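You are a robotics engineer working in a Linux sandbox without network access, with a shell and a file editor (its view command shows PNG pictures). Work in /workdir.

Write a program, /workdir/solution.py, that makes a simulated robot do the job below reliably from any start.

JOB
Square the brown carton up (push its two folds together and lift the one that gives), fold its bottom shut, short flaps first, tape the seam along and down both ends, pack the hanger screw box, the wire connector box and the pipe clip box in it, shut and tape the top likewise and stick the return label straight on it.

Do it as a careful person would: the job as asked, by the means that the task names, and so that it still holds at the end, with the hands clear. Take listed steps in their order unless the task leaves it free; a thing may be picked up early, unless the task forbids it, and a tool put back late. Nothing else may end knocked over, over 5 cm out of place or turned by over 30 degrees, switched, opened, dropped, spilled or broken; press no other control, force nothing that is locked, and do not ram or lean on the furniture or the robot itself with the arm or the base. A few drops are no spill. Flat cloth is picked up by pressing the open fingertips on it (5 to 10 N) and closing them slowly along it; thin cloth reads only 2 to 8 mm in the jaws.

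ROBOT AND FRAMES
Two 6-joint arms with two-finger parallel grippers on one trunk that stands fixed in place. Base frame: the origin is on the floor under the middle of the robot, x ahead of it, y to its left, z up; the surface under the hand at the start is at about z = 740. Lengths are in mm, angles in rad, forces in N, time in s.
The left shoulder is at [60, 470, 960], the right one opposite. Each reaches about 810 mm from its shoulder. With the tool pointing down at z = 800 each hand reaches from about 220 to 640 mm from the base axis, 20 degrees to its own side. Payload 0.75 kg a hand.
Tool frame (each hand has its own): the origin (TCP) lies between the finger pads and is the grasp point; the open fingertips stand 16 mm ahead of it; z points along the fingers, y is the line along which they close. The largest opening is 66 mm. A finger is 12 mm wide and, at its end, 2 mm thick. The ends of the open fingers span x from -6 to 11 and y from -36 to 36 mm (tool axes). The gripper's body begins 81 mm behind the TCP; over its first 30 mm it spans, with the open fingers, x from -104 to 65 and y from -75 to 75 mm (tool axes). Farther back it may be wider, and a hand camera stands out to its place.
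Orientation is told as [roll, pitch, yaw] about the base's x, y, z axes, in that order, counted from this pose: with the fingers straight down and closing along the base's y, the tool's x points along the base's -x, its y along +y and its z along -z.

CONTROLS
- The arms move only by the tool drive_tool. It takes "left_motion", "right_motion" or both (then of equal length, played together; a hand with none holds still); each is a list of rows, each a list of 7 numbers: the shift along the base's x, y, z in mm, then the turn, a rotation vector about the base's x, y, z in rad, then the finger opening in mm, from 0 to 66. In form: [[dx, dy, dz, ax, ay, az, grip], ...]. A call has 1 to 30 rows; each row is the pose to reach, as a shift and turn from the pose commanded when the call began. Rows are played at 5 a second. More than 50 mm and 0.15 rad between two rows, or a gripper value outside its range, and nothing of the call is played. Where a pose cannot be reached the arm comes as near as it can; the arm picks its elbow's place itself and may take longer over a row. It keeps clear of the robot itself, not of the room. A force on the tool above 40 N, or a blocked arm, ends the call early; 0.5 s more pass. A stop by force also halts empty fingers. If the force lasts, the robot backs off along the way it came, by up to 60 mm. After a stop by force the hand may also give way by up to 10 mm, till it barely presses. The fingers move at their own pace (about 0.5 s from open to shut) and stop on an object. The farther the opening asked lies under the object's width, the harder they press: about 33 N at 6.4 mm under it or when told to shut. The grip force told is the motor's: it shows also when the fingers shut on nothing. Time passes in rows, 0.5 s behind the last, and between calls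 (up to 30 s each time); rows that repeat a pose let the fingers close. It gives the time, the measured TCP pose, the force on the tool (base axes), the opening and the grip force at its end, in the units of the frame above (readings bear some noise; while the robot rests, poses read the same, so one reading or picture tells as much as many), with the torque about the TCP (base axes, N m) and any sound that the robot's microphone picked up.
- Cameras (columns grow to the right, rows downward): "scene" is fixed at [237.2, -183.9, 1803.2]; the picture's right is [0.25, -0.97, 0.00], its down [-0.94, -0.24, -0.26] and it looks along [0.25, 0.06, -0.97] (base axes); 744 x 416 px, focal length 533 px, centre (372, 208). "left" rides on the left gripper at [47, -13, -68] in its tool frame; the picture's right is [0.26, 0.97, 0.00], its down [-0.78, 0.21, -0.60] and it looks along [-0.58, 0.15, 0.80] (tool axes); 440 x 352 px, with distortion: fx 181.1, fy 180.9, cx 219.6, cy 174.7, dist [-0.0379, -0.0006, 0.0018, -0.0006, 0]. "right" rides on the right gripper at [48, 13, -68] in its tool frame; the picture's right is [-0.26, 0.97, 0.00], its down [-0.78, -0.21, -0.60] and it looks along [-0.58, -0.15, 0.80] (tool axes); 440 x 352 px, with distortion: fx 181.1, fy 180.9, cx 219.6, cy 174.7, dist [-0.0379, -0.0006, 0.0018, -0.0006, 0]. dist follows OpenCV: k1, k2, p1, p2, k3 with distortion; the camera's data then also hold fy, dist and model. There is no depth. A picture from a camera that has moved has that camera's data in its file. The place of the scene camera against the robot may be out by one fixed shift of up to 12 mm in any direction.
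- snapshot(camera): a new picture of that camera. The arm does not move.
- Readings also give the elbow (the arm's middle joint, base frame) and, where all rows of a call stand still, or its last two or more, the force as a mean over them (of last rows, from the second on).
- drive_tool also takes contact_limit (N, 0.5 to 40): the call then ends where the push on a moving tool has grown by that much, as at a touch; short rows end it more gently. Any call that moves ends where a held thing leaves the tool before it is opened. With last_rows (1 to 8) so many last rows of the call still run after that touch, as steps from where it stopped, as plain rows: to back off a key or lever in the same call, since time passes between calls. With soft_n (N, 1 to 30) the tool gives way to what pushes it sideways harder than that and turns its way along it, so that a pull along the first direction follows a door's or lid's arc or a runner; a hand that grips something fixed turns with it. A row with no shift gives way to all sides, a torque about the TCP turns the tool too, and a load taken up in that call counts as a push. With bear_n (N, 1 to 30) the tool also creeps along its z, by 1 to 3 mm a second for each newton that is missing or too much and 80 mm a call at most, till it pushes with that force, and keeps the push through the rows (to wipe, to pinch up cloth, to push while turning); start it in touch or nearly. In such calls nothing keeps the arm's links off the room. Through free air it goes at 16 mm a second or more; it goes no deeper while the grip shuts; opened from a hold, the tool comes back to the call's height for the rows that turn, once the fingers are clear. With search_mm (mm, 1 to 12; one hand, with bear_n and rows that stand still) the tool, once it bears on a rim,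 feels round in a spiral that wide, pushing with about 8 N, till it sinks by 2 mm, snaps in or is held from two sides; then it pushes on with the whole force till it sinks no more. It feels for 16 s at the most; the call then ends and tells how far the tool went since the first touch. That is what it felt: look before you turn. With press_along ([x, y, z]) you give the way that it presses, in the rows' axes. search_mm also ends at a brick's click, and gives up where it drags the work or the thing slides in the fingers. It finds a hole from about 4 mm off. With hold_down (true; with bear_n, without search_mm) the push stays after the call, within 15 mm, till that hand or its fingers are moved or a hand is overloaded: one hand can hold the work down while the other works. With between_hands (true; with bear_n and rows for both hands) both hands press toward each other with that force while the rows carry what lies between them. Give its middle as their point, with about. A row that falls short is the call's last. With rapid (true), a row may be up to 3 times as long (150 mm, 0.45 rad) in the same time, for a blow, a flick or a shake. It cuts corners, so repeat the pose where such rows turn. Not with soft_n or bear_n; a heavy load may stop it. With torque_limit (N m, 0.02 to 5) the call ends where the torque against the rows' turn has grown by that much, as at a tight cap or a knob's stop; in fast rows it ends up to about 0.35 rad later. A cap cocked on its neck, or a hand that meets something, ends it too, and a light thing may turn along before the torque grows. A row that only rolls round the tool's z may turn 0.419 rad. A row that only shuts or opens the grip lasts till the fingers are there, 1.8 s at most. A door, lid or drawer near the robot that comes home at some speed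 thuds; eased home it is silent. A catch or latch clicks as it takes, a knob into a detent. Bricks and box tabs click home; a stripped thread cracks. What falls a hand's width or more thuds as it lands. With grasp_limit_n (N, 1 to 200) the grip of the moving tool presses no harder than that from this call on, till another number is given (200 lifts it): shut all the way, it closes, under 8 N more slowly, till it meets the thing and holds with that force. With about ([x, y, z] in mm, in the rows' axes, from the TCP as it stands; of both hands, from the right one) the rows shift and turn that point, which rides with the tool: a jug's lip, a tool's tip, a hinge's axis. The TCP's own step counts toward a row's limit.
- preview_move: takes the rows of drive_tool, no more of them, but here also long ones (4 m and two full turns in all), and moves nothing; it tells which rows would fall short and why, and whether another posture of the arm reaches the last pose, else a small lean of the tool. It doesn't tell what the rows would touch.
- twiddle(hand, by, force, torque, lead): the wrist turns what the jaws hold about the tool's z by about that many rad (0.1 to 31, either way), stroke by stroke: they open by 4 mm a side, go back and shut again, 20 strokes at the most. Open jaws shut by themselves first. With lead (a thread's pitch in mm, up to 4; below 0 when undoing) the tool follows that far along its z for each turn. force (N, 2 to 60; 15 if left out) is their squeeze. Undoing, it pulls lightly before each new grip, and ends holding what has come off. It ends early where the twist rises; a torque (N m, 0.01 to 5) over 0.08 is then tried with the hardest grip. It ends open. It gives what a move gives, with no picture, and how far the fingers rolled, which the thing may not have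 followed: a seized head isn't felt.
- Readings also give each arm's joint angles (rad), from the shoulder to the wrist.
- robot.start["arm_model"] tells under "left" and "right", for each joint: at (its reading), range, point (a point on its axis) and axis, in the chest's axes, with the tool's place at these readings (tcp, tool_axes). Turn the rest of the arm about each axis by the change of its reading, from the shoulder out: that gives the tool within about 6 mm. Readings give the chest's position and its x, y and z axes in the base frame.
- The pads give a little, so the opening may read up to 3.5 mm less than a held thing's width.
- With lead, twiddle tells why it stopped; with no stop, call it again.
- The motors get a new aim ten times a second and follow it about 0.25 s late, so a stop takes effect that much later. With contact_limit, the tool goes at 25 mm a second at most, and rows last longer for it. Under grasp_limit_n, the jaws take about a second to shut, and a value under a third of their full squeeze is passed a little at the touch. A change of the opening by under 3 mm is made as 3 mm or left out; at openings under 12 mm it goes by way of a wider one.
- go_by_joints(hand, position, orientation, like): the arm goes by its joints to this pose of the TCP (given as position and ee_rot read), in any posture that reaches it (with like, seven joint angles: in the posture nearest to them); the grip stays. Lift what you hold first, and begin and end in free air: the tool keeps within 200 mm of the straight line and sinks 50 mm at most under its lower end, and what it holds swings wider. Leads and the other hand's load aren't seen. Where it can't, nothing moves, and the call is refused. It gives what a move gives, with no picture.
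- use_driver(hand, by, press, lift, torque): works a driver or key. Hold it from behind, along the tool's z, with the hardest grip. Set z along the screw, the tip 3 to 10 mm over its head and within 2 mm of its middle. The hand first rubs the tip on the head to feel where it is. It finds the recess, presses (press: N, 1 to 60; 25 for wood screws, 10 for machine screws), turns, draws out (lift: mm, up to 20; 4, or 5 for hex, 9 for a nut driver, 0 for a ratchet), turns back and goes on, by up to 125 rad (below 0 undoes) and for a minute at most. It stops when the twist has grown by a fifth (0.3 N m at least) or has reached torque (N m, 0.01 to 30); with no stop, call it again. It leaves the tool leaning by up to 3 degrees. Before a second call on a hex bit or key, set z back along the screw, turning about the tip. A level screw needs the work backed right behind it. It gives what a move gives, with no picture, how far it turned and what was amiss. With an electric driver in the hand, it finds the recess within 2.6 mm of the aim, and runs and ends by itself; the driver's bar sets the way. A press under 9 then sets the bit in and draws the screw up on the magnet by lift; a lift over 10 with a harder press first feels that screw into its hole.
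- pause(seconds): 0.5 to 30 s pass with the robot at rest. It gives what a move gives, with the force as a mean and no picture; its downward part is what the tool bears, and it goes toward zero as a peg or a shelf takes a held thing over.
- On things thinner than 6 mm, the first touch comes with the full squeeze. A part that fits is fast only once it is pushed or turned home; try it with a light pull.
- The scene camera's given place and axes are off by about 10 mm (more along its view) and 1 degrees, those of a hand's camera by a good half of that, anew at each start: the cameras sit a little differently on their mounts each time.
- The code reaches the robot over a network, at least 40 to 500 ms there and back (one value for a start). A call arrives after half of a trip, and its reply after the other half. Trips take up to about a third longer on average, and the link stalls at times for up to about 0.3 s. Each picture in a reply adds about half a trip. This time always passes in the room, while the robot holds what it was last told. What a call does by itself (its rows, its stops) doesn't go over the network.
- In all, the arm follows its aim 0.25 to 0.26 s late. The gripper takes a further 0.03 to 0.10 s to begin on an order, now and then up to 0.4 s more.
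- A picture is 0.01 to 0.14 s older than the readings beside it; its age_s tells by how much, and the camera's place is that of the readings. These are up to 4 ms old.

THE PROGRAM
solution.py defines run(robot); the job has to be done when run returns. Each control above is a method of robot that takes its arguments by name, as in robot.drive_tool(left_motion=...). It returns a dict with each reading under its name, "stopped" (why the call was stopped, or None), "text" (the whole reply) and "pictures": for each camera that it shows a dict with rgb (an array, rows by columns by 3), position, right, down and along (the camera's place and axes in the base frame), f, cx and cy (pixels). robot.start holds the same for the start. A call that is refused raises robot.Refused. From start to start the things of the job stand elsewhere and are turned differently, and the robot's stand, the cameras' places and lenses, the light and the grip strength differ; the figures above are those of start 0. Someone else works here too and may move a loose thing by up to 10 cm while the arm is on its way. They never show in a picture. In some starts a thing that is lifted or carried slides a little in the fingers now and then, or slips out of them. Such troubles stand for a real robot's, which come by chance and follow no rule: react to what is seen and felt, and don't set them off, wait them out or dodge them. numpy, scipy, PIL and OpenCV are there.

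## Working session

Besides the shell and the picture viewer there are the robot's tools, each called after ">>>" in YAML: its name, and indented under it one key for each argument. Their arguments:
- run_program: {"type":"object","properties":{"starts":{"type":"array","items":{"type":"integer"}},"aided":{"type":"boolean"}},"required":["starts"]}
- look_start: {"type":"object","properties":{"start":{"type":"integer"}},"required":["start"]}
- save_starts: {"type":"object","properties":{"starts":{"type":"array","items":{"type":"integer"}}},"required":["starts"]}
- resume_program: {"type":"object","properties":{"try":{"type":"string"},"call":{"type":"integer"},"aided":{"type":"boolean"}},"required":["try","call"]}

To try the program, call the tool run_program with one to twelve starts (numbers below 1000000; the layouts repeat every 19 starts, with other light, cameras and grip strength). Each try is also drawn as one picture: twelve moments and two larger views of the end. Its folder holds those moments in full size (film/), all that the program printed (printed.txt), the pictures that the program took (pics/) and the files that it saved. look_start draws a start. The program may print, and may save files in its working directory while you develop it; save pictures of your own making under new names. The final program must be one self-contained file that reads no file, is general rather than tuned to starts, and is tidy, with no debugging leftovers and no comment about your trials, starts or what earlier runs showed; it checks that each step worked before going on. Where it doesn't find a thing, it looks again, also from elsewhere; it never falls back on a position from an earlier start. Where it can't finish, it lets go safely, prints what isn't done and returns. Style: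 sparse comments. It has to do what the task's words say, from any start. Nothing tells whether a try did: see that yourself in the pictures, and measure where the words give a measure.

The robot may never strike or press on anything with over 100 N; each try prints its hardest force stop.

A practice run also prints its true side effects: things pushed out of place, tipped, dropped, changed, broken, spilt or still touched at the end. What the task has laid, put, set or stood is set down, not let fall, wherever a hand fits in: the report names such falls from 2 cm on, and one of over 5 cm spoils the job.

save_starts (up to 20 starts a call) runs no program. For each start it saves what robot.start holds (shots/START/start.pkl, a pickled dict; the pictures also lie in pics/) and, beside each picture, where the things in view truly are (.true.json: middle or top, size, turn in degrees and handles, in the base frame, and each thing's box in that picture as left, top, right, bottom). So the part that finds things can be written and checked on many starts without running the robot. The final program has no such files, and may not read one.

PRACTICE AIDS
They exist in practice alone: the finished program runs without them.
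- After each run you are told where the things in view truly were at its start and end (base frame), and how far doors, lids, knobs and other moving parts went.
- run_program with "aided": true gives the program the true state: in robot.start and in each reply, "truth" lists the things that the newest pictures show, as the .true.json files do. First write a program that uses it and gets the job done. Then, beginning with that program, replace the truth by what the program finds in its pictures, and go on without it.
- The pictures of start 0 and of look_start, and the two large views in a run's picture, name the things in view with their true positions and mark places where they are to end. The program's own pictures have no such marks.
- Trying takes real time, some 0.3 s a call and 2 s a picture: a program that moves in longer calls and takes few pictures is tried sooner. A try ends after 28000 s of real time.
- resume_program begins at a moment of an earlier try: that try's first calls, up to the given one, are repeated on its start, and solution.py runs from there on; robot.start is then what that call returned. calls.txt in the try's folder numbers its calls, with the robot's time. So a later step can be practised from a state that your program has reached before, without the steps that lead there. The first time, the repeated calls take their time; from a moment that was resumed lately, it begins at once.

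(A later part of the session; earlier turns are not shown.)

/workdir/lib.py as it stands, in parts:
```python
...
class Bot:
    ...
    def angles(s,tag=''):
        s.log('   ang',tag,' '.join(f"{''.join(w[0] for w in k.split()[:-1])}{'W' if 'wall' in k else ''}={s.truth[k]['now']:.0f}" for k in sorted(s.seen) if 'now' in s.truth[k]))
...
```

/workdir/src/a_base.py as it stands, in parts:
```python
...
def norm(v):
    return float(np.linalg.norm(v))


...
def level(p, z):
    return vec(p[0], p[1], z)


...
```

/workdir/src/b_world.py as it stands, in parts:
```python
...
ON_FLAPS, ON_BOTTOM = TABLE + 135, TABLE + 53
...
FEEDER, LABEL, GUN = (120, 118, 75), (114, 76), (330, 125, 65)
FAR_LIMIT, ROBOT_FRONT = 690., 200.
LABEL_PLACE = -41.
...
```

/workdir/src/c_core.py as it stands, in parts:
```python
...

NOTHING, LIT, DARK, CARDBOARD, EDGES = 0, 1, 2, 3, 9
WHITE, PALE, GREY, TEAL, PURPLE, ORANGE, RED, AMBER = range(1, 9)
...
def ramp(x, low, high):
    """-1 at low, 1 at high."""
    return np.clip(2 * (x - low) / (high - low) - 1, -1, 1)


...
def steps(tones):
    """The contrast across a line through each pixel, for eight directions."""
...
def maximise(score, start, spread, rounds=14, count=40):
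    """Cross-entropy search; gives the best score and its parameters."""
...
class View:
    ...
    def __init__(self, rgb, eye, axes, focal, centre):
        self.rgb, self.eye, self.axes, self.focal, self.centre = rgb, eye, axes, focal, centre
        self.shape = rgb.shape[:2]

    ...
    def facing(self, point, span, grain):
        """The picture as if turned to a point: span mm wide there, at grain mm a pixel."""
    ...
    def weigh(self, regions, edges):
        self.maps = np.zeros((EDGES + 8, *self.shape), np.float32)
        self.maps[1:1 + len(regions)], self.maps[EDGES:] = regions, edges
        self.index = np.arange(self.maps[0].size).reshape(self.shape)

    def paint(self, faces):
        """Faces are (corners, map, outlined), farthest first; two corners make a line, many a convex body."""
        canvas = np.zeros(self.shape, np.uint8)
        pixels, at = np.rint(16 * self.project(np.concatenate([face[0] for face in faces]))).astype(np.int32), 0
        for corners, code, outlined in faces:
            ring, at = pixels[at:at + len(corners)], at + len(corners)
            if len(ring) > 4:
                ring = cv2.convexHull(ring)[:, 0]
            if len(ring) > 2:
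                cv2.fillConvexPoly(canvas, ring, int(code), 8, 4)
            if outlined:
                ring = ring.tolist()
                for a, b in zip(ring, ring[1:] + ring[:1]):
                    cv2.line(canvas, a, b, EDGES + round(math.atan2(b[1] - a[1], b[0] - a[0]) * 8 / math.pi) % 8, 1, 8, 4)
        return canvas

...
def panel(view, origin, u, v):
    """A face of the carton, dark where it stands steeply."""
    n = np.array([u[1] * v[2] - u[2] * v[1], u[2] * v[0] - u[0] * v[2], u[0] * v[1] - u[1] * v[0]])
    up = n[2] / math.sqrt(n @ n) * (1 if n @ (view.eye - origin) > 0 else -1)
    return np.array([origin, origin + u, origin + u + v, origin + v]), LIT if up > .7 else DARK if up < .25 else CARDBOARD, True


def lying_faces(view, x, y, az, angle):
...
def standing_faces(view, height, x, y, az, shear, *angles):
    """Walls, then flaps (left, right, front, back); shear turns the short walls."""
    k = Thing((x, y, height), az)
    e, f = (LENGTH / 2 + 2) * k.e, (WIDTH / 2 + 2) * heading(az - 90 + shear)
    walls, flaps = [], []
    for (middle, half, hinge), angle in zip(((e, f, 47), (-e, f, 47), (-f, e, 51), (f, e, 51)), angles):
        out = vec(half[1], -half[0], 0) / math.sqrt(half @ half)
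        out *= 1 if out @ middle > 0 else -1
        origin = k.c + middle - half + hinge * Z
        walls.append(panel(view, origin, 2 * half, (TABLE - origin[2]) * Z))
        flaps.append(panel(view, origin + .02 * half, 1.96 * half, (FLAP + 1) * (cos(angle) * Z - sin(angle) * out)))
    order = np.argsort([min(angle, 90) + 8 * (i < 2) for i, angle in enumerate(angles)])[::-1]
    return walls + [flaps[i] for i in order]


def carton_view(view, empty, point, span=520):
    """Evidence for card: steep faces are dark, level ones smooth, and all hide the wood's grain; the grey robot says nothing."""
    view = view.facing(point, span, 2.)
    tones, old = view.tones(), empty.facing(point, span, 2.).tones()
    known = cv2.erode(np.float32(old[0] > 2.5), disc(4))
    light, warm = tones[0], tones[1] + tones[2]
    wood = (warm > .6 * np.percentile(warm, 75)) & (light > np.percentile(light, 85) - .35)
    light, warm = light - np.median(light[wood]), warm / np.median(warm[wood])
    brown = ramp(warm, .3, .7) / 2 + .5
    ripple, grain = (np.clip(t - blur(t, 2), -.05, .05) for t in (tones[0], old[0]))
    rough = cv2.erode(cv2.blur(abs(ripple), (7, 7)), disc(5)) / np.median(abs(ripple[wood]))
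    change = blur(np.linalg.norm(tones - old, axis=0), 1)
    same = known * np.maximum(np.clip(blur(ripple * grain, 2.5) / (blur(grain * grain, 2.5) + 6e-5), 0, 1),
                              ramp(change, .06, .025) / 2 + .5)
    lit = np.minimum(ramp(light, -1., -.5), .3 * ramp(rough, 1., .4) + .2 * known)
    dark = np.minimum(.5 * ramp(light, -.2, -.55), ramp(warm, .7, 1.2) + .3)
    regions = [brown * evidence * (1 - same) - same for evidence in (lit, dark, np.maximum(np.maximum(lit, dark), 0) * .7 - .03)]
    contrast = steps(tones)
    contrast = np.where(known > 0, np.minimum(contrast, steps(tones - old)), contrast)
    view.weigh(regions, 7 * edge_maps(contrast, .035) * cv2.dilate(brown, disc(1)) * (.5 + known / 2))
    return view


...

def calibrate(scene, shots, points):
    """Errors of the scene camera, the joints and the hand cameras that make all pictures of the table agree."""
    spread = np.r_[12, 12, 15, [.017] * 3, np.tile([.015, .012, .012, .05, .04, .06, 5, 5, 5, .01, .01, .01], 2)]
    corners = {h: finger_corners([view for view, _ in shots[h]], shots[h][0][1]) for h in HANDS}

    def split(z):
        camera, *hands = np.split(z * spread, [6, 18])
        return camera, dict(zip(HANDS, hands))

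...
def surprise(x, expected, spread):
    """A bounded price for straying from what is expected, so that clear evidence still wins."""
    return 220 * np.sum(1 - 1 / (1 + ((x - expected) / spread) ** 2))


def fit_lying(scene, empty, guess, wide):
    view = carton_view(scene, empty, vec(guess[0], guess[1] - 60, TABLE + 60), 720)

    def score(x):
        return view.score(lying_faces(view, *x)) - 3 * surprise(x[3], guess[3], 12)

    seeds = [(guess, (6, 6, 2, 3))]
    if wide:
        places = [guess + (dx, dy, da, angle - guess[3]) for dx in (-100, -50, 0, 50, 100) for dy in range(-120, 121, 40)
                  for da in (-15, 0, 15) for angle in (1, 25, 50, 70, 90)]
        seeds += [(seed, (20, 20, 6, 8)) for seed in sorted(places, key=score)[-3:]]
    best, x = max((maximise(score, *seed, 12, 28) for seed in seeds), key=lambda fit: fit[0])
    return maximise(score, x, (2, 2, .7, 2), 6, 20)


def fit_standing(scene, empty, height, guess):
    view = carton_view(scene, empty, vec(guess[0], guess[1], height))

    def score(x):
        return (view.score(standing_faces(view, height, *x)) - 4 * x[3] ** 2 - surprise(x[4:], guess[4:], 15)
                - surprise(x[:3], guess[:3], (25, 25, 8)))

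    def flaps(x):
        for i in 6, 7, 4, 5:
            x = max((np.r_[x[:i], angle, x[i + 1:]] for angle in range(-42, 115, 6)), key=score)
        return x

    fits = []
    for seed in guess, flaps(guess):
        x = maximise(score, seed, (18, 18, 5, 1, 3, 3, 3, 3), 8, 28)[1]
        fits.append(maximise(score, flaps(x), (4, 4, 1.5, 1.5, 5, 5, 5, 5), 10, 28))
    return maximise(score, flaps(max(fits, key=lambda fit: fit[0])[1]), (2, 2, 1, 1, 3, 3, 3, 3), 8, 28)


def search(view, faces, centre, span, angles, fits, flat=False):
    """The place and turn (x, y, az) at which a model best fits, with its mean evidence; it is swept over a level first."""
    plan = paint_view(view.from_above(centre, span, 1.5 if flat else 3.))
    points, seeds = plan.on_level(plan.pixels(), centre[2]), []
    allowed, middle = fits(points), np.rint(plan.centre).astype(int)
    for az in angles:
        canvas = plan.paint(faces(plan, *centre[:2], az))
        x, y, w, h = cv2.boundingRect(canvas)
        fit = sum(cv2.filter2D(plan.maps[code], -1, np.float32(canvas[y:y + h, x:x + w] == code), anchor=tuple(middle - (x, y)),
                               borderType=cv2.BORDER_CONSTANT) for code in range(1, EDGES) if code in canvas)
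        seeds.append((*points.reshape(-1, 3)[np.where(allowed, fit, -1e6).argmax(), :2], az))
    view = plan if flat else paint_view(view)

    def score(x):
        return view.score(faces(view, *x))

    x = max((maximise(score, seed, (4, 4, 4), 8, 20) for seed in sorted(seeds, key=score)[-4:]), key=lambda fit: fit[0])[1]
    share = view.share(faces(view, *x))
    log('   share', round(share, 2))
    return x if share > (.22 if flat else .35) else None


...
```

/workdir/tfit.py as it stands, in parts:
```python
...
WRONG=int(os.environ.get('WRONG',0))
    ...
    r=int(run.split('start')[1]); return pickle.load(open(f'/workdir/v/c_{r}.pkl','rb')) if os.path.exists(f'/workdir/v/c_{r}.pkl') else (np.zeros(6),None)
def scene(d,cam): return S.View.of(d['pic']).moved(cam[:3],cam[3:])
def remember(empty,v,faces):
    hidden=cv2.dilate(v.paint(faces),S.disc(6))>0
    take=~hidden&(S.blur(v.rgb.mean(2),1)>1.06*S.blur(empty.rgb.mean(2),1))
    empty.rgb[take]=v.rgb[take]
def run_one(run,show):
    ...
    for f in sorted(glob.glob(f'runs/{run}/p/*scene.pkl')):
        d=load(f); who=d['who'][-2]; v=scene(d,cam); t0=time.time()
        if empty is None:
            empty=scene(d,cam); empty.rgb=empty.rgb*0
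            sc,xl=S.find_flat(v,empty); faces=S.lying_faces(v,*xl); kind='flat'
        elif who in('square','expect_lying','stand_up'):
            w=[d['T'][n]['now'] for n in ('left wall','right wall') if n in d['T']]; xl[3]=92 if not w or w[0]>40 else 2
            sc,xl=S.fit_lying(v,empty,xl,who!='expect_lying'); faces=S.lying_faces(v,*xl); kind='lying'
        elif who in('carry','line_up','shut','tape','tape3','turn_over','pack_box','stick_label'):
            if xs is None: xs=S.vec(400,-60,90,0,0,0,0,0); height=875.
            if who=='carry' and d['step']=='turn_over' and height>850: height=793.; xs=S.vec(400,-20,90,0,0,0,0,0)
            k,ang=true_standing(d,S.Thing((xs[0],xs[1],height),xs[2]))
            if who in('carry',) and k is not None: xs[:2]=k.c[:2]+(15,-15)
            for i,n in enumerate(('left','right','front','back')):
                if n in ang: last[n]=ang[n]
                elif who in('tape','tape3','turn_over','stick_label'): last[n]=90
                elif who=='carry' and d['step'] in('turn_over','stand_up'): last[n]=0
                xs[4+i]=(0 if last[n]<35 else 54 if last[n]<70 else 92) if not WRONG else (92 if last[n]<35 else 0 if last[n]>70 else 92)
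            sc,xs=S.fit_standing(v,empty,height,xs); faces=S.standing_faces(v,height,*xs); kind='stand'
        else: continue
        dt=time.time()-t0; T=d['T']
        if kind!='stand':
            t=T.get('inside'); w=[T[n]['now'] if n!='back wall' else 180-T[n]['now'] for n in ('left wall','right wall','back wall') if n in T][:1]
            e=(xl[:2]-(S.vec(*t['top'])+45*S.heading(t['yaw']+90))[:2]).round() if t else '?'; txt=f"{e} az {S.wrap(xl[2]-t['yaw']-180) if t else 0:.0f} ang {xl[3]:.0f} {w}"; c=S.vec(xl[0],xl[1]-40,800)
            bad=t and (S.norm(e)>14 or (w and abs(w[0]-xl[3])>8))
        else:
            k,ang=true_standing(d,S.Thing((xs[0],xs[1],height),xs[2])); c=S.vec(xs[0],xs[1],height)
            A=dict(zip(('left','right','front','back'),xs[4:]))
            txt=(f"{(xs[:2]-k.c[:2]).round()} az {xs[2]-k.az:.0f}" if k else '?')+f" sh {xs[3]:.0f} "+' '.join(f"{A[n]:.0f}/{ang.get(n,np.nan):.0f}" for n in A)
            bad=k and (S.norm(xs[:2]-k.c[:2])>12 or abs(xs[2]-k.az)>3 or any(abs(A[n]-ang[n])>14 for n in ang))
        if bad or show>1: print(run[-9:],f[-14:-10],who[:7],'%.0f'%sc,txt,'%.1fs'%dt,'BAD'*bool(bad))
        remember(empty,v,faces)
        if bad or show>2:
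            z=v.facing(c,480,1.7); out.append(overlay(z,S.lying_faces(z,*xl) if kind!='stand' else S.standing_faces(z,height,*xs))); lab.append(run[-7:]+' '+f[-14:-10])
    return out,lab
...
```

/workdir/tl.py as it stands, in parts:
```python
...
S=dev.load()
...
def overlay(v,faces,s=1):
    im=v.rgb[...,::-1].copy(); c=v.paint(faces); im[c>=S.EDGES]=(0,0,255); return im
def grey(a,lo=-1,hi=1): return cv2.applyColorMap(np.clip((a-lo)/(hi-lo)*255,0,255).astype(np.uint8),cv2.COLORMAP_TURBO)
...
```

View /workdir/v/a.png

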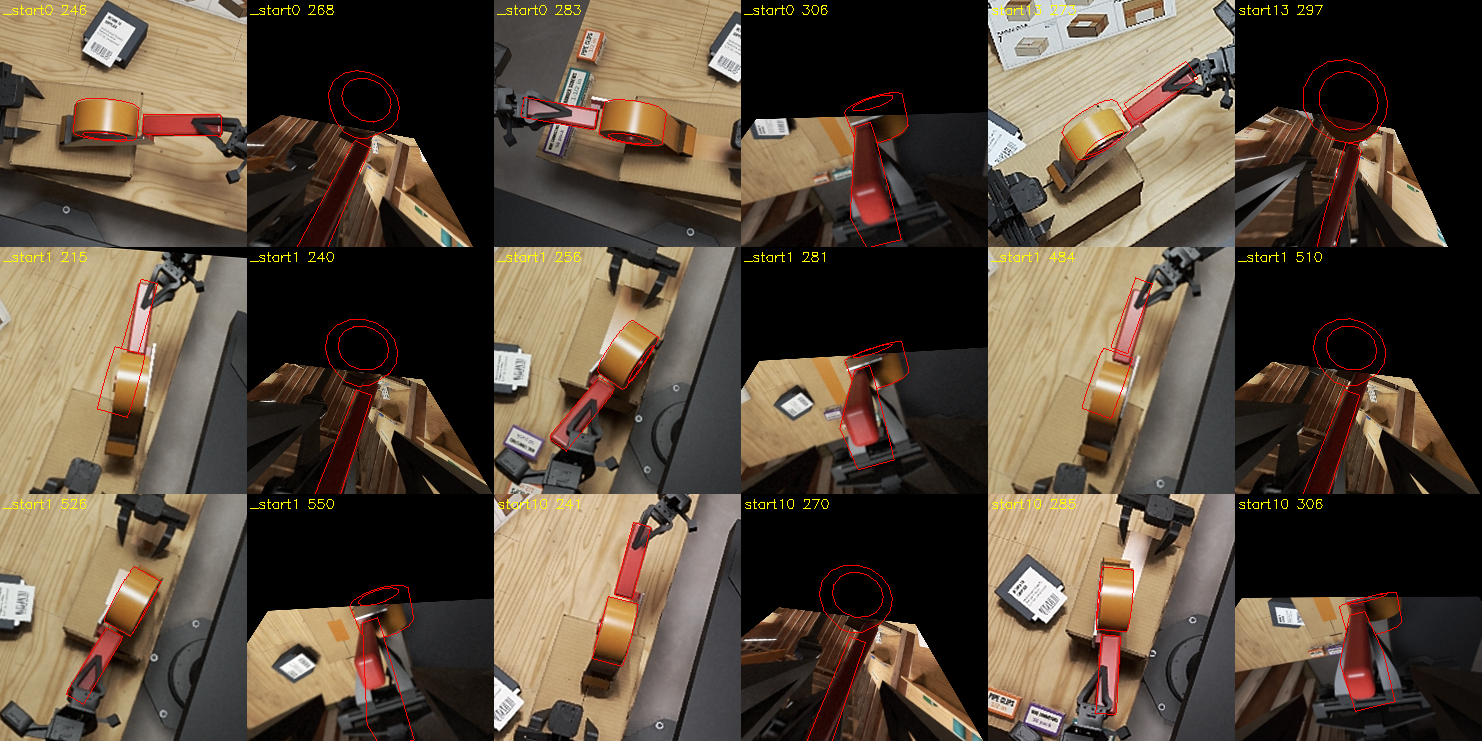

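```bash
cd /workdir && python3 - <<'E'
s=open('src/c_core.py').read()
s=s.replace("""    order = np.argsort([min(angle, 90)""","""    floor = [(panel(view, level(k.c - e - f, TABLE + 8), 2 * e, 2 * f)[0], CARDBOARD, False)] * (height == ON_BOTTOM)
    order = np.argsort([min(angle, 90)""").replace("return walls + [flaps[i] for i in order]","return floor + walls + [flaps[i] for i in order]")
s=s.replace("""    dark = np.minimum(.5 * ramp(light, -.2, -.55), ramp(warm, .7, 1.2) + .3)""","""    dark = np.minimum(.5 * ramp(light, -.2, -.55), ramp(warm, .7, 1.2) + .3)
    if P0: dark = np.minimum(dark, P0 + P1 * ramp(light, P2, P3))""")
s+="\nP0=P1=P2=P3=0\n"
open('src/c_core.py','w').write(s)
s=open('tfit.py').read()
a=s.index('def calib'); b=s.index('def scene'); s=s[:a]+s[b:]
s=s.replace("        else: continue\n","        else: continue\n        two=kind=='stand' and all(abs(d['pose'][h][0][1]-xs[1])<170 and d['pose'][h][0][2]>height+40 for h in S.HANDS)\n")
s=s.replace("        if bad or show>1: print","        bad=bad and not two\n        if bad or show>1: print")
open('tfit.py','w').write(s)
E
export OMP_NUM_THREADS=1 OPENBLAS_NUM_THREADS=1; time python3 tfit.py 1 101_start0 101_start2 101_start13 101_start1 100_start10 100_start3
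```

```text
1_start13 0121 square 7317 [-9. 28.] az 0 ang 84 [93.7] 0.8s BAD
1_start13 0122 stand_u 7490 [-9. 29.] az 0 ang 84 [93.7] 0.8s BAD
1_start13 0217 line_up 2868 [-16.   3.] az 4 sh -6 90/nan 91/96 -12/-17 46/54 0.7s BAD
1_start13 0225 carry 3352 [-3.  1.] az 0 sh -3 -1/96 94/95 -19/-17 55/54 0.8s BAD
1_start13 0227 carry 3333 [-3.  3.] az 0 sh -3 1/96 90/95 -18/-17 55/54 0.8s BAD
1_start13 0261 shut 2700 [-3. -3.] az -0 sh -1 6/96 90/95 -30/90 96/85 0.8s BAD
1_start13 0270 tape 2931 [-4. -4.] az 0 sh -1 5/96 92/95 -30/90 84/85 0.7s BAD
0_start10 0002 main 6923 [ -1. -21.] az -0 ang 2 [2.0] 1.5s BAD
0_start10 0133 stand_u 6516 [ -5. -33.] az -93 ang 89 [89.3] 0.6s BAD
0_start10 0237 tape 3114 [  2. -20.] az -0 sh -0 93/98 92/98 94/91 94/91 0.6s BAD
0_start10 0238 tape 3275 [  2. -22.] az -1 sh -1 89/98 92/98 94/91 93/91 0.6s BAD
0_start10 0279 tape3 4006 [  4. -16.] az -1 sh -1 -6/98 90/98 90/91 90/91 0.7s BAD
0_start10 0379 pack_bo 2240 [ 35. -23.] az -0 sh -1 41/93 17/91 -5/90 10/90 0.8s BAD
0_start10 0400 pack_bo 3543 [  2. -16.] az -0 sh -0 0/90 18/91 0/90 -12/90 0.7s BAD
0_start10 0422 pack_bo 3203 [  2. -15.] az -0 sh -1 0/90 15/90 3/90 -12/90 0.8s BAD
00_start3 0002 main 7331 [ 2. 25.] az 1 ang 1 [2.0] 1.5s BAD
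00_start3 0147 stand_u 9960 [ 6. 15.] az 2 ang 92 [88.2] 0.7s BAD
01_start0 0116 square 8898 [ 2. 22.] az 0 ang 86 [93.8] 0.8s BAD
01_start0 0117 stand_u 9038 [ 2. 22.] az -0 ang 86 [93.8] 0.8s BAD
01_start0 0338 carry 5550 [12.  1.] az 1 sh 1 1/0 1/0 72/1 4/nan 0.7s BAD
01_start1 0046 square 6278 [-5. -8.] az 1 ang -11 [2.0] 0.9s BAD
01_start1 0056 square 8882 [-5. -9.] az 1 ang -17 [2.0] 0.9s BAD
01_start1 0066 square 8042 [-5. -9.] az 1 ang -18 [2.0] 0.8s BAD
01_start1 0203 shut 2215 [-2. -8.] az 1 sh 1 25/95 93/95 92/90 90/90 0.7s BAD
01_start1 0212 tape 2189 [-2. -8.] az 1 sh 1 26/95 92/95 94/90 92/90 0.8s BAD
01_start1 0432 shut 4256 [-6. -7.] az 1 sh -2 97/98 43/98 3/-1 -19/-18 0.7s BAD
01_start1 0579 carry 4743 [-4. -6.] az 1 sh -0 93/98 95/90 -0/90 93/90 0.7s BAD
real	0m48.368s
user	1m23.661s
sys	0m0.412s
```

View /workdir/v/a.png

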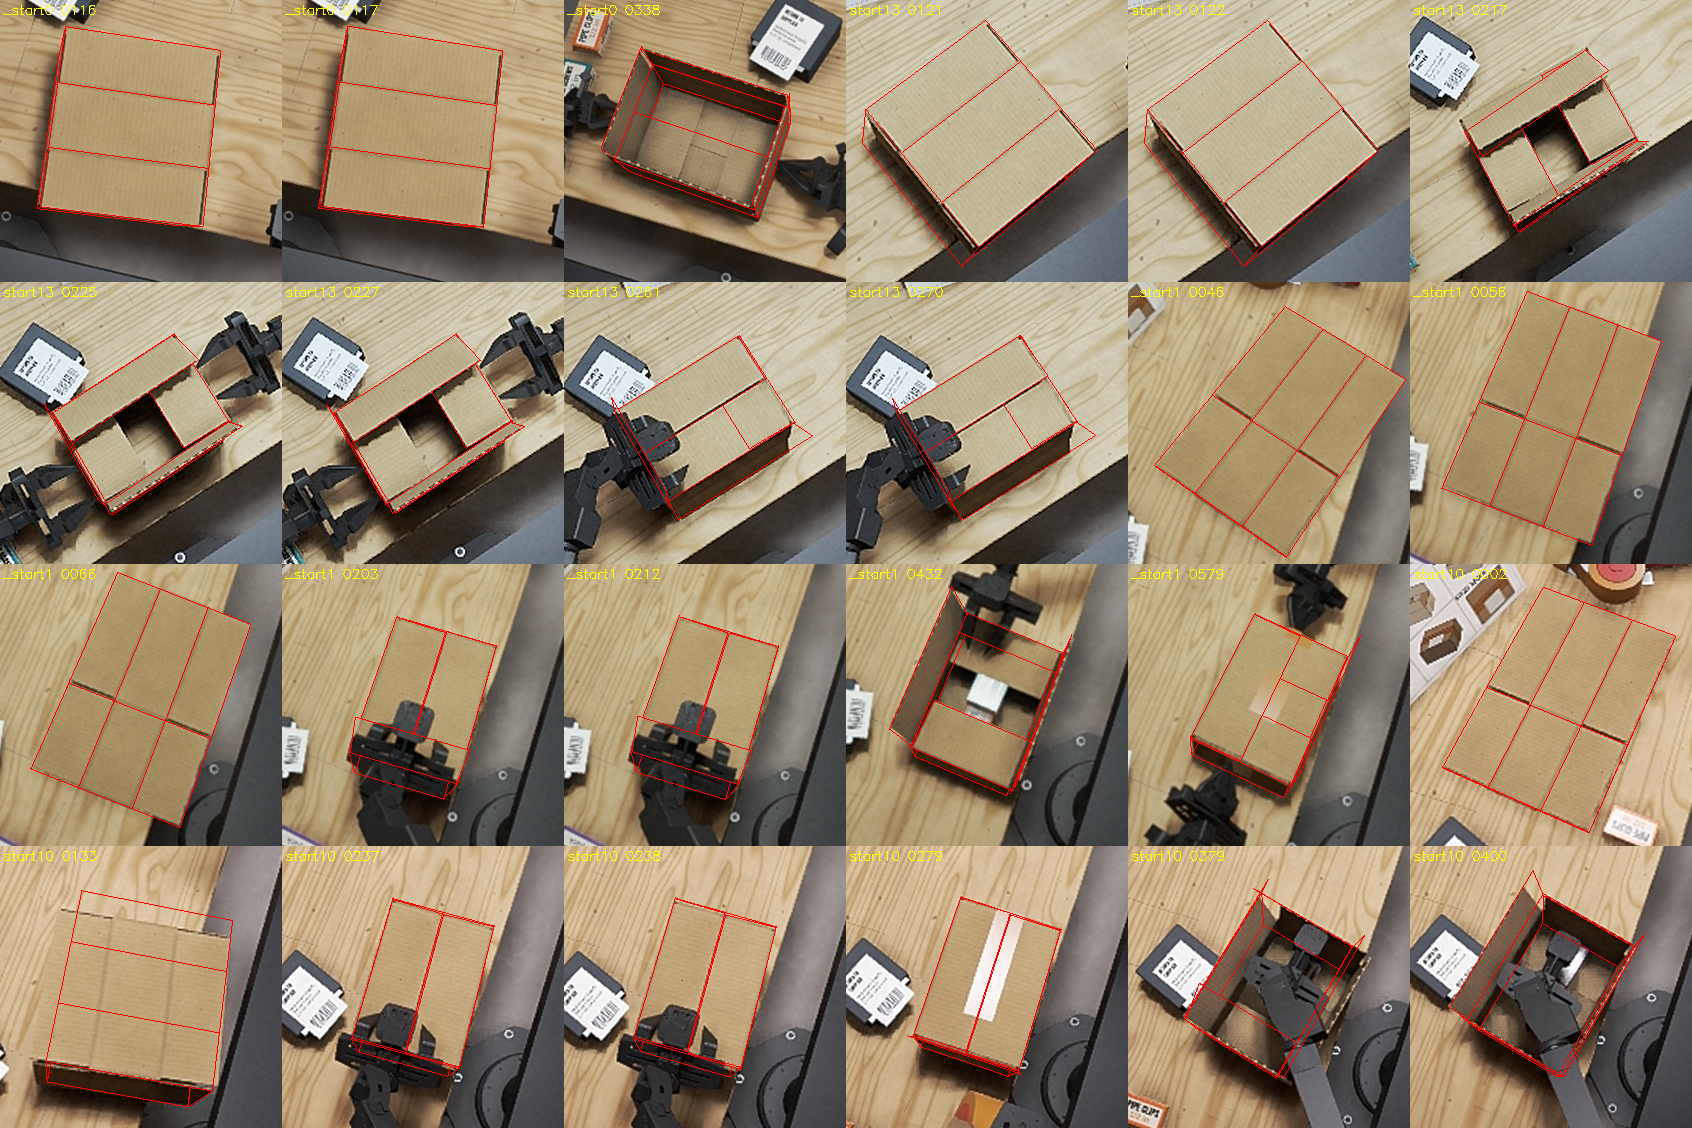

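```bash
cd /workdir && python3 - <<'E'
s=open('src/c_core.py').read()
s=s.replace("\n    if P0: dark = np.minimum(dark, P0 + P1 * ramp(light, P2, P3))","").replace("\nP0=P1=P2=P3=0\n","")
s=s.replace("NOTHING, LIT, DARK, CARDBOARD, EDGES = 0, 1, 2, 3, 9","NOTHING, LIT, DARK, CARDBOARD, HOLE, EDGES = 0, 1, 2, 3, 4, 9")
s=s.replace("""    floor = [(panel(view, level(k.c - e - f, TABLE + 8), 2 * e, 2 * f)[0], CARDBOARD, False)] * (height == ON_BOTTOM)
""","""    floor = [(panel(view, level(k.c - e - f, TABLE + 8), 2 * e, 2 * f)[0], CARDBOARD, False)] * (height == ON_BOTTOM)
    hole = [(panel(view, k.c + 47 * Z - e / 3 - f, e / 1.5, 2 * f)[0], HOLE, False)] * (min(angles[:2]) > 60)
""").replace("return floor + walls + [","return floor + walls + hole + [")
s=s.replace("""    contrast = steps(tones)
    contrast = np.where""","""    regions.append(-brown * np.maximum(ramp(light, -.5, -.2), -.3))
    contrast = steps(tones)
    contrast = np.where""")
s=s.replace("""                ring = ring.tolist()
""","""                if self.margin:
                    cv2.polylines(canvas, [ring], True, NOTHING, self.margin, 8, 4)
                ring = ring.tolist()
""")
s=s.replace("self.shape = rgb.shape[:2]","self.shape, self.margin = rgb.shape[:2], 0")
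s=s.replace("""    view.weigh(regions, 7 *""","""    view.margin = 3
    view.weigh(regions, 7 *""")
s=s.replace("    return maximise(score, x, (2, 2, .7, 2), 6, 20)","    return maximise(score, np.r_[x[:3], max(x[3], 0)], (2, 2, .7, 2), 6, 20)")
open('src/c_core.py','w').write(s)
s=open('tfit.py').read()
s=s.replace("any(abs(A[n]-ang[n])>14 for n in ang))","any(abs(A[n]-ang[n])>14 for n in ang if n in('front','back') or min(last['front'],last['back'])<70))")
s=s.replace("S.norm(xs[:2]-k.c[:2])>12","S.norm(xs[:2]-k.c[:2])>(12 if run[-2:] not in('10','t3') else 28)").replace("S.norm(e)>14","S.norm(e)>(14 if run[-2:] not in('10','t3') else 28)").replace("abs(w[0]-xl[3])>8","abs(w[0]-max(xl[3],0))>8").replace("'pack_box',","")
open('tfit.py','w').write(s)
E
export OMP_NUM_THREADS=1 OPENBLAS_NUM_THREADS=1; time python3 tfit.py 1 101_start0 101_start2 101_start13 101_start1 100_start10 100_start3; echo; WRONG=1 python3 tfit.py 1 101_start0 101_start2 101_start13 101_start1 100_start10 100_start3
```

```text
1_start13 0121 square 7109 [-9. 31.] az 0 ang 83 [93.7] 0.9s BAD
1_start13 0122 stand_u 7240 [-9. 31.] az -0 ang 83 [93.7] 0.9s BAD
01_start0 0116 square 8243 [ 0. 31.] az 1 ang 82 [93.8] 0.8s BAD
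01_start0 0117 stand_u 8372 [ 0. 22.] az 1 ang 85 [93.8] 0.8s BAD

1_start13 0121 square 7109 [-9. 31.] az 0 ang 83 [93.7] 0.9s BAD
1_start13 0122 stand_u 7240 [-9. 31.] az -0 ang 83 [93.7] 0.9s BAD
01_start0 0116 square 8243 [ 0. 31.] az 1 ang 82 [93.8] 0.8s BAD
01_start0 0117 stand_u 8372 [ 0. 22.] az 1 ang 85 [93.8] 0.8s BADmultiprocessing.pool.RemoteTraceback: 
"""
Traceback (most recent call last):
  File "/workdir/tfit.py", line 29, in run_one
    sc,xs=S.fit_standing(v,empty,height,xs); faces=S.standing_faces(v,height,*xs); kind='stand'
          ~~~~~~~~~~~~~~^^^^^^^^^^^^^^^^^^^
  File "/workdir/src/c_core.py", line 406, in fit_standing
    for seed in guess, flaps(guess):
                       ~~~~~^^^^^^^
  File "/workdir/src/c_core.py", line 402, in flaps
    x = max((np.r_[x[:i], angle, x[i + 1:]] for angle in range(-42, 115, 6)), key=score)
  File "/workdir/src/c_core.py", line 397, in score
    return (view.score(standing_faces(view, height, *x)) - 4 * x[3] ** 2 - surprise(x[4:], guess[4:], 15)
                       ~~~~~~~~~~~~~~^^^^^^^^^^^^^^^^^^
  File "/workdir/src/c_core.py", line 191, in standing_faces
    hole = [(panel(view, k.c + 47 * Z - e / 3 - f, e / 1.5, 2 * f)[0], HOLE, False)] * (min(angles[:2]) > 60)
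           ~~~~~~~~~~~~~~~~~~~~~~~~~~~~~~~~~~~~~~~~~~~~~~~~~~~~~~~~~~~~~~~~~~~~~~~~~~^~~~~~~~~~~~~~~~~~~~~~~~
TypeError: can't multiply sequence by non-int of type 'numpy.bool'
"""

The above exception was the direct cause of the following exception:

Traceback (most recent call last):
  File "/workdir/tfit.py", line 50, in <module>
    with Pool(2) as p: R=p.starmap(run_one,[(r,int(sys.argv[1])) for r in sys.argv[2:]])
                         ~~~~~~~~~^^^^^^^^^^^^^^^^^^^^^^^^^^^^^^^^^^^^^^^^^^^^^^^^^^^^^^
TypeError: can't multiply sequence by non-int of type 'numpy.bool'

real	0m16.324s
user	0m30.314s
sys	0m0.306s
multiprocessing.pool.RemoteTraceback: 
"""
Traceback (most recent call last):
  File "/workdir/tfit.py", line 29, in run_one
    sc,xs=S.fit_standing(v,empty,height,xs); faces=S.standing_faces(v,height,*xs); kind='stand'
          ~~~~~~~~~~~~~~^^^^^^^^^^^^^^^^^^^
  File "/workdir/src/c_core.py", line 406, in fit_standing
    for seed in guess, flaps(guess):
                       ~~~~~^^^^^^^
  File "/workdir/src/c_core.py", line 402, in flaps
    x = max((np.r_[x[:i], angle, x[i + 1:]] for angle in range(-42, 115, 6)), key=score)
  File "/workdir/src/c_core.py", line 397, in score
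    return (view.score(standing_faces(view, height, *x)) - 4 * x[3] ** 2 - surprise(x[4:], guess[4:], 15)
                       ~~~~~~~~~~~~~~^^^^^^^^^^^^^^^^^^
  File "/workdir/src/c_core.py", line 191, in standing_faces
    hole = [(panel(view, k.c + 47 * Z - e / 3 - f, e / 1.5, 2 * f)[0], HOLE, False)] * (min(angles[:2]) > 60)
           ~~~~~~~~~~~~~~~~~~~~~~~~~~~~~~~~~~~~~~~~~~~~~~~~~~~~~~~~~~~~~~~~~~~~~~~~~~^~~~~~~~~~~~~~~~~~~~~~~~
TypeError: can't multiply sequence by non-int of type 'numpy.bool'
"""

The above exception was the direct cause of the following exception:

Traceback (most recent call last):
  File "/workdir/tfit.py", line 50, in <module>
    with Pool(2) as p: R=p.starmap(run_one,[(r,int(sys.argv[1])) for r in sys.argv[2:]])
                         ~~~~~~~~~^^^^^^^^^^^^^^^^^^^^^^^^^^^^^^^^^^^^^^^^^^^^^^^^^^^^^^
TypeError: can't multiply sequence by non-int of type 'numpy.bool'
```

```bash
cd /workdir && sed -i 's/HOLE, False)\] \* (min(angles\[:2\]) > 60)/HOLE, False)] * int(min(angles[:2]) > 60)/; s/CARDBOARD, False)\] \* (height == ON_BOTTOM)/CARDBOARD, False)] * int(height == ON_BOTTOM)/' src/c_core.py
export OMP_NUM_THREADS=1 OPENBLAS_NUM_THREADS=1; WRONG=1 python3 tfit.py 1 101_start0 101_start2 101_start13 101_start1 100_start10 100_start3 2>&1 | tail -32 | cut -c1-110; echo;  python3 tfit.py 1 101_start0 101_start2 101_start13 101_start1 100_start10 100_start3 2>&1 | tail -20
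```

```text
1_start13 0133 carry 3085 [-23.  -0.] az -0 sh -3 -3/1 -43/0 14/nan -14/0 0.8s BAD
1_start13 0137 carry 3360 [-20.   5.] az 0 sh -3 1/1 -2/0 11/nan -12/0 0.8s BAD
1_start13 0147 line_up 2707 [-1. 22.] az -0 sh -6 14/nan -14/0 -31/0 3/0 0.9s BAD
1_start13 0172 shut 3227 [-6. -0.] az -1 sh -3 98/nan 58/105 -0/-0 -1/nan 0.8s BAD
1_start13 0225 carry 2709 [-2.  1.] az -1 sh -4 1/96 89/95 -8/-17 56/54 0.8s BAD
1_start13 0227 carry 2778 [-3.  2.] az -1 sh -3 1/96 86/95 -9/-17 55/54 0.8s BAD
1_start13 0261 shut 2485 [-3. -7.] az 0 sh 1 2/96 86/95 -33/90 85/85 0.8s BAD
1_start13 0270 tape 2696 [-3. -8.] az -0 sh -0 3/96 83/95 -32/90 81/85 0.8s BAD
1_start13 0374 carry 3639 [16. -4.] az -1 sh 1 88/0 38/1 -24/nan 39/1 0.9s BAD
1_start13 0378 carry 3699 [15. -4.] az -1 sh 1 89/0 42/1 -23/nan 39/1 0.9s BAD
0_start10 0279 tape3 3737 [  4. -16.] az -1 sh -0 -6/98 19/98 47/91 49/91 0.8s BAD
01_start0 0116 square 8243 [ 0. 31.] az 1 ang 82 [93.8] 0.9s BAD
01_start0 0117 stand_u 8372 [ 0. 22.] az 1 ang 85 [93.8] 0.8s BAD
01_start0 0128 carry 3566 [-10.  -4.] az 0 sh -3 -4/0 24/0 8/nan -7/2 0.8s BAD
01_start0 0132 carry 3948 [10. -4.] az -0 sh -0 -3/0 19/0 -25/1 5/2 0.8s BAD
01_start0 0141 line_up 3059 [23. 23.] az -0 sh -3 55/nan -14/0 -11/1 15/2 0.8s BAD
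01_start0 0150 carry 2167 [-17.   0.] az 6 sh -7 -2/0 14/0 13/1 -12/nan 0.8s BAD
01_start0 0165 line_up 3806 [ 6. 20.] az 1 sh -2 55/0 -15/0 -3/1 3/nan 0.9s BAD
01_start0 0190 shut 4827 [ 7. -3.] az 0 sh -1 100/nan 59/94 -3/0 3/nan 0.9s BAD
01_start0 0243 tape 4388 [ 5. -3.] az 0 sh -2 -3/93 1/94 64/90 83/90 0.9s BAD
01_start0 0276 tape3 4244 [ 6. -1.] az -1 sh -0 14/93 -2/94 78/90 106/90 0.8s BAD
01_start0 0338 carry 4205 [ 9. -2.] az 2 sh 0 -2/0 2/0 86/1 3/nan 0.8s BAD
01_start0 0342 carry 4161 [ 7. -3.] az -0 sh 2 -3/0 2/0 85/1 1/nan 0.8s BAD
01_start1 0134 line_up 4628 [-5. 14.] az 1 sh -0 12/0 -13/0 4/1 -2/0 0.9s BAD
01_start1 0159 shut 4886 [-9. -9.] az 2 sh -3 90/nan 98/93 8/1 -3/nan 0.9s BAD
01_start1 0300 turn_ov 3948 [-4. -3.] az 1 sh 1 -9/nan 114/95 48/90 48/nan 0.8s BAD
01_start1 0313 carry 3153 [  4. -19.] az 0 sh -0 -20/0 44/-0 111/nan 8/0 0.8s BAD
01_start1 0317 carry 4505 [  4. -12.] az 1 sh -1 86/0 6/-0 -2/1 23/nan 0.8s BAD
01_start1 0432 shut 3291 [-5. 14.] az 1 sh -1 -1/98 35/98 2/-1 -17/-18 0.8s BAD
01_start1 0472 shut 2702 [-7. -6.] az 2 sh -1 -1/98 115/90 -0/90 83/90 0.8s BAD
01_start1 0481 tape 2771 [-6. -4.] az 1 sh -1 -0/98 111/90 -1/90 85/90 0.8s BAD
01_start1 0579 carry 4309 [-3. -8.] az 2 sh -1 -15/98 28/90 75/90 79/90 0.8s BAD

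1_start13 0121 square 7109 [-9. 31.] az 0 ang 83 [93.7] 0.9s BAD
1_start13 0122 stand_u 7240 [-9. 31.] az -0 ang 83 [93.7] 0.9s BAD
1_start13 0217 line_up 3059 [-9.  1.] az -1 sh -3 90/nan 89/96 -1/-17 51/54 0.8s BAD
1_start13 0225 carry 2988 [-2. -0.] az -1 sh -4 -0/96 89/95 -8/-17 54/54 0.8s BAD
1_start13 0227 carry 3115 [-3.  1.] az -0 sh -4 0/96 90/95 -5/-17 55/54 0.8s BAD
1_start13 0261 shut 2527 [-2. -1.] az -0 sh -2 8/96 93/95 -32/90 92/85 0.8s BAD
1_start13 0374 carry 4578 [-9. 15.] az -0 sh 2 8/0 -10/1 7/nan 1/1 0.9s BAD
01_start0 0116 square 8243 [ 0. 31.] az 1 ang 82 [93.8] 0.9s BAD
01_start0 0117 stand_u 8372 [ 0. 22.] az 1 ang 85 [93.8] 0.8s BAD
01_start0 0132 carry 4587 [10. -3.] az -0 sh -1 -3/0 14/0 -25/1 6/2 0.9s BAD
01_start1 0432 shut 3954 [-6. -7.] az 1 sh -1 95/98 41/98 2/-1 -19/-18 0.8s BAD
01_start1 0472 shut 2691 [ -4. -17.] az 1 sh 4 92/98 91/90 91/90 92/90 0.8s BAD
01_start1 0481 tape 2817 [ -4. -18.] az 1 sh 5 90/98 93/90 90/90 94/90 0.8s BAD
01_start1 0519 tape3 3954 [-4. -8.] az -0 sh 1 95/98 91/90 88/90 49/90 0.8s BAD
```

```bash
cd /workdir && python3 - <<'E'
s=open('src/c_core.py').read()
a=s.index('def fit_standing'); b=s.index('def search(')
s=s[:a]+'''def fit_standing(scene, empty, height, guess, free):
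    """Place, turn, shear and flap angles; only the free flaps may be far from their guess."""
    view = carton_view(scene, empty, vec(guess[0], guess[1], height), 560)
    free = [4 + FLAPS.index(flap) for flap in free]
    stiff = np.array([0, 0, 0, 40 if height == ON_BOTTOM else 6] + [1.5 * (i not in free) for i in range(4, 8)])

    def score(x):
        return (view.score(standing_faces(view, height, *x)) - stiff @ (x - guess) ** 2 - surprise(x[free], guess[free], 15)
                - surprise(x[:3], guess[:3], (25, 25, 8)))

    def flaps(x):
        for i in free[::-1]:
            x = max((np.r_[x[:i], angle, x[i + 1:]] for angle in range(-42, 115, 6)), key=score)
        return x

    places = [guess + np.r_[shift, np.zeros(5)] for shift in itertools.product(*[range(-100, 101, 25)] * 2, (-20, -10, 0, 10, 20))]
    fits = []
    for seed in [guess, flaps(guess)] + sorted(places, key=score)[-2:]:
        x = maximise(score, seed, (12, 12, 4, 1, 2, 2, 2, 2), 7, 24)[1]
        fits.append(maximise(score, flaps(x), (3, 3, 1.5, 1, 4, 4, 4, 4), 7, 24))
    return maximise(score, flaps(max(fits, key=lambda fit: fit[0])[1]), (2, 2, 1, 1, 3, 3, 3, 3), 8, 28)


'''+s[b:]
s=s.replace("- 3 * surprise(x[3], guess[3], 12)","- 5 * surprise(x[3], guess[3], 8)")
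s=s.replace("view.margin = 3","view.margin = MARGIN")+"\nimport os; MARGIN=int(os.environ.get('MG',3))\n"
open('src/c_core.py','w').write(s)
s=open('src/b_world.py').read()
s=s.replace("FAR_LIMIT, ROBOT_FRONT","FLAPS = ('left', 'right', 'front', 'back')\nFAR_LIMIT, ROBOT_FRONT",1)
open('src/b_world.py','w').write(s)
s=open('tfit.py').read()
a=s.index("                xs[4+i]=(0 if"); b=s.index("            sc,xs=S.fit_standing")
s=s[:a]+"""                xs[4+i]=(-20 if last[n]<-12 else 0 if last[n]<35 else 54 if last[n]<70 else 92)
            free=() if who not in('shut','line_up') else S.FLAPS[2:] if max(last['front'],last['back'])>35 else S.FLAPS[:2] if height>850 else S.FLAPS[:1]
            if xs[6:].max()>35: xs[4:6]=92
            xs[3]=0
            if WRONG and free: i=4+S.FLAPS.index(free[0]); xs[i]=92 if xs[i]<70 else 0
"""+s[b:].replace("S.fit_standing(v,empty,height,xs)","S.fit_standing(v,empty,height,xs,free)")
open('tfit.py','w').write(s)
E
export OMP_NUM_THREADS=1 OPENBLAS_NUM_THREADS=1; R="101_start0 101_start2 101_start13 101_start1 100_start10 100_start3"; for m in 0 3; do echo margin $m; MG=$m python3 tfit.py 1 $R 2>&1 | tail -20; done; echo wrong; MG=0 WRONG=1 python3 tfit.py 1 $R 2>&1 | grep -v 'squa\|stand_u' | tail -22 | cut -c1-110
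```

```text
margin 0
01_start0 0117 stand_u 8849 [ 2. 23.] az -0 ang 86 [93.8] 0.7s BAD
01_start1 0317 carry 5924 [-9. -9.] az 1 sh -0 -2/0 3/-0 7/1 -1/nan 0.9s BAD
01_start1 0472 shut 2836 [ -4. -26.] az 0 sh 0 91/98 91/90 90/90 93/90 1.0s BAD
margin 3
1_start13 0121 square 6809 [-8. 15.] az -0 ang 89 [93.7] 0.9s BAD
1_start13 0122 stand_u 6999 [-8. 16.] az -0 ang 89 [93.7] 0.9s BAD
01_start1 0317 carry 4884 [-11.  -9.] az 1 sh -1 -2/0 1/-0 -4/1 -3/nan 1.0s BAD
01_start1 0472 shut 2592 [ -4. -26.] az 0 sh -0 93/98 92/90 92/90 89/90 1.1s BAD
01_start1 0481 tape 2811 [ -4. -26.] az -0 sh 0 92/98 91/90 93/90 92/90 1.0s BAD
wrong
01_start0 0190 shut 5738 [ 7. -2.] az -0 sh -2 99/nan 57/94 -3/0 3/nan 1.0s BAD
1_start13 0172 shut 4326 [-6. -1.] az 0 sh -3 95/nan 58/105 -0/-0 -1/nan 0.9s BAD
```

```bash
cd /workdir && python3 - <<'E'
s=open('src/c_core.py').read()
s=s.replace("    view.margin = MARGIN\n","").replace("\nimport os; MARGIN=int(os.environ.get('MG',3))\n","").replace("self.shape, self.margin = rgb.shape[:2], 0","self.shape = rgb.shape[:2]")
s=s.replace("""                if self.margin:
                    cv2.polylines(canvas, [ring], True, NOTHING, self.margin, 8, 4)
""","")
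open('src/c_core.py','w').write(s)
s=open('tfit.py').read()
s=s.replace("        remember(empty,v,faces)\n        if bad or show>2:\n","        if bad and show==0:\n            z=S.carton_view(v,empty,c,560); F=S.lying_faces(z,*xl) if kind!='stand' else S.standing_faces(z,height,*xs)\n            out+=[z.rgb[...,::-1],overlay(z,F),empty.facing(c,560,2.).rgb[...,::-1],grey(z.maps[1]),grey(z.maps[2]),grey(z.maps[S.EDGES:].max(0),0,6)]; lab+=[f[-14:-10],'','empty','lit','dark','edge']; bad=0\n        remember(empty,v,faces)\n        if bad or show>2:\n")
open('tfit.py','w').write(s)
E
export OMP_NUM_THREADS=1 OPENBLAS_NUM_THREADS=1; python3 tfit.py 0 101_start0 101_start1
```

```text
01_start0 0117 stand_u 8849 [ 2. 23.] az -0 ang 86 [93.8] 0.7s BAD
01_start1 0317 carry 5924 [-9. -9.] az 1 sh -0 -2/0 3/-0 7/1 -1/nan 0.8s BAD
01_start1 0472 shut 2836 [ -4. -26.] az 0 sh 0 91/98 91/90 90/90 93/90 0.9s BAD
```

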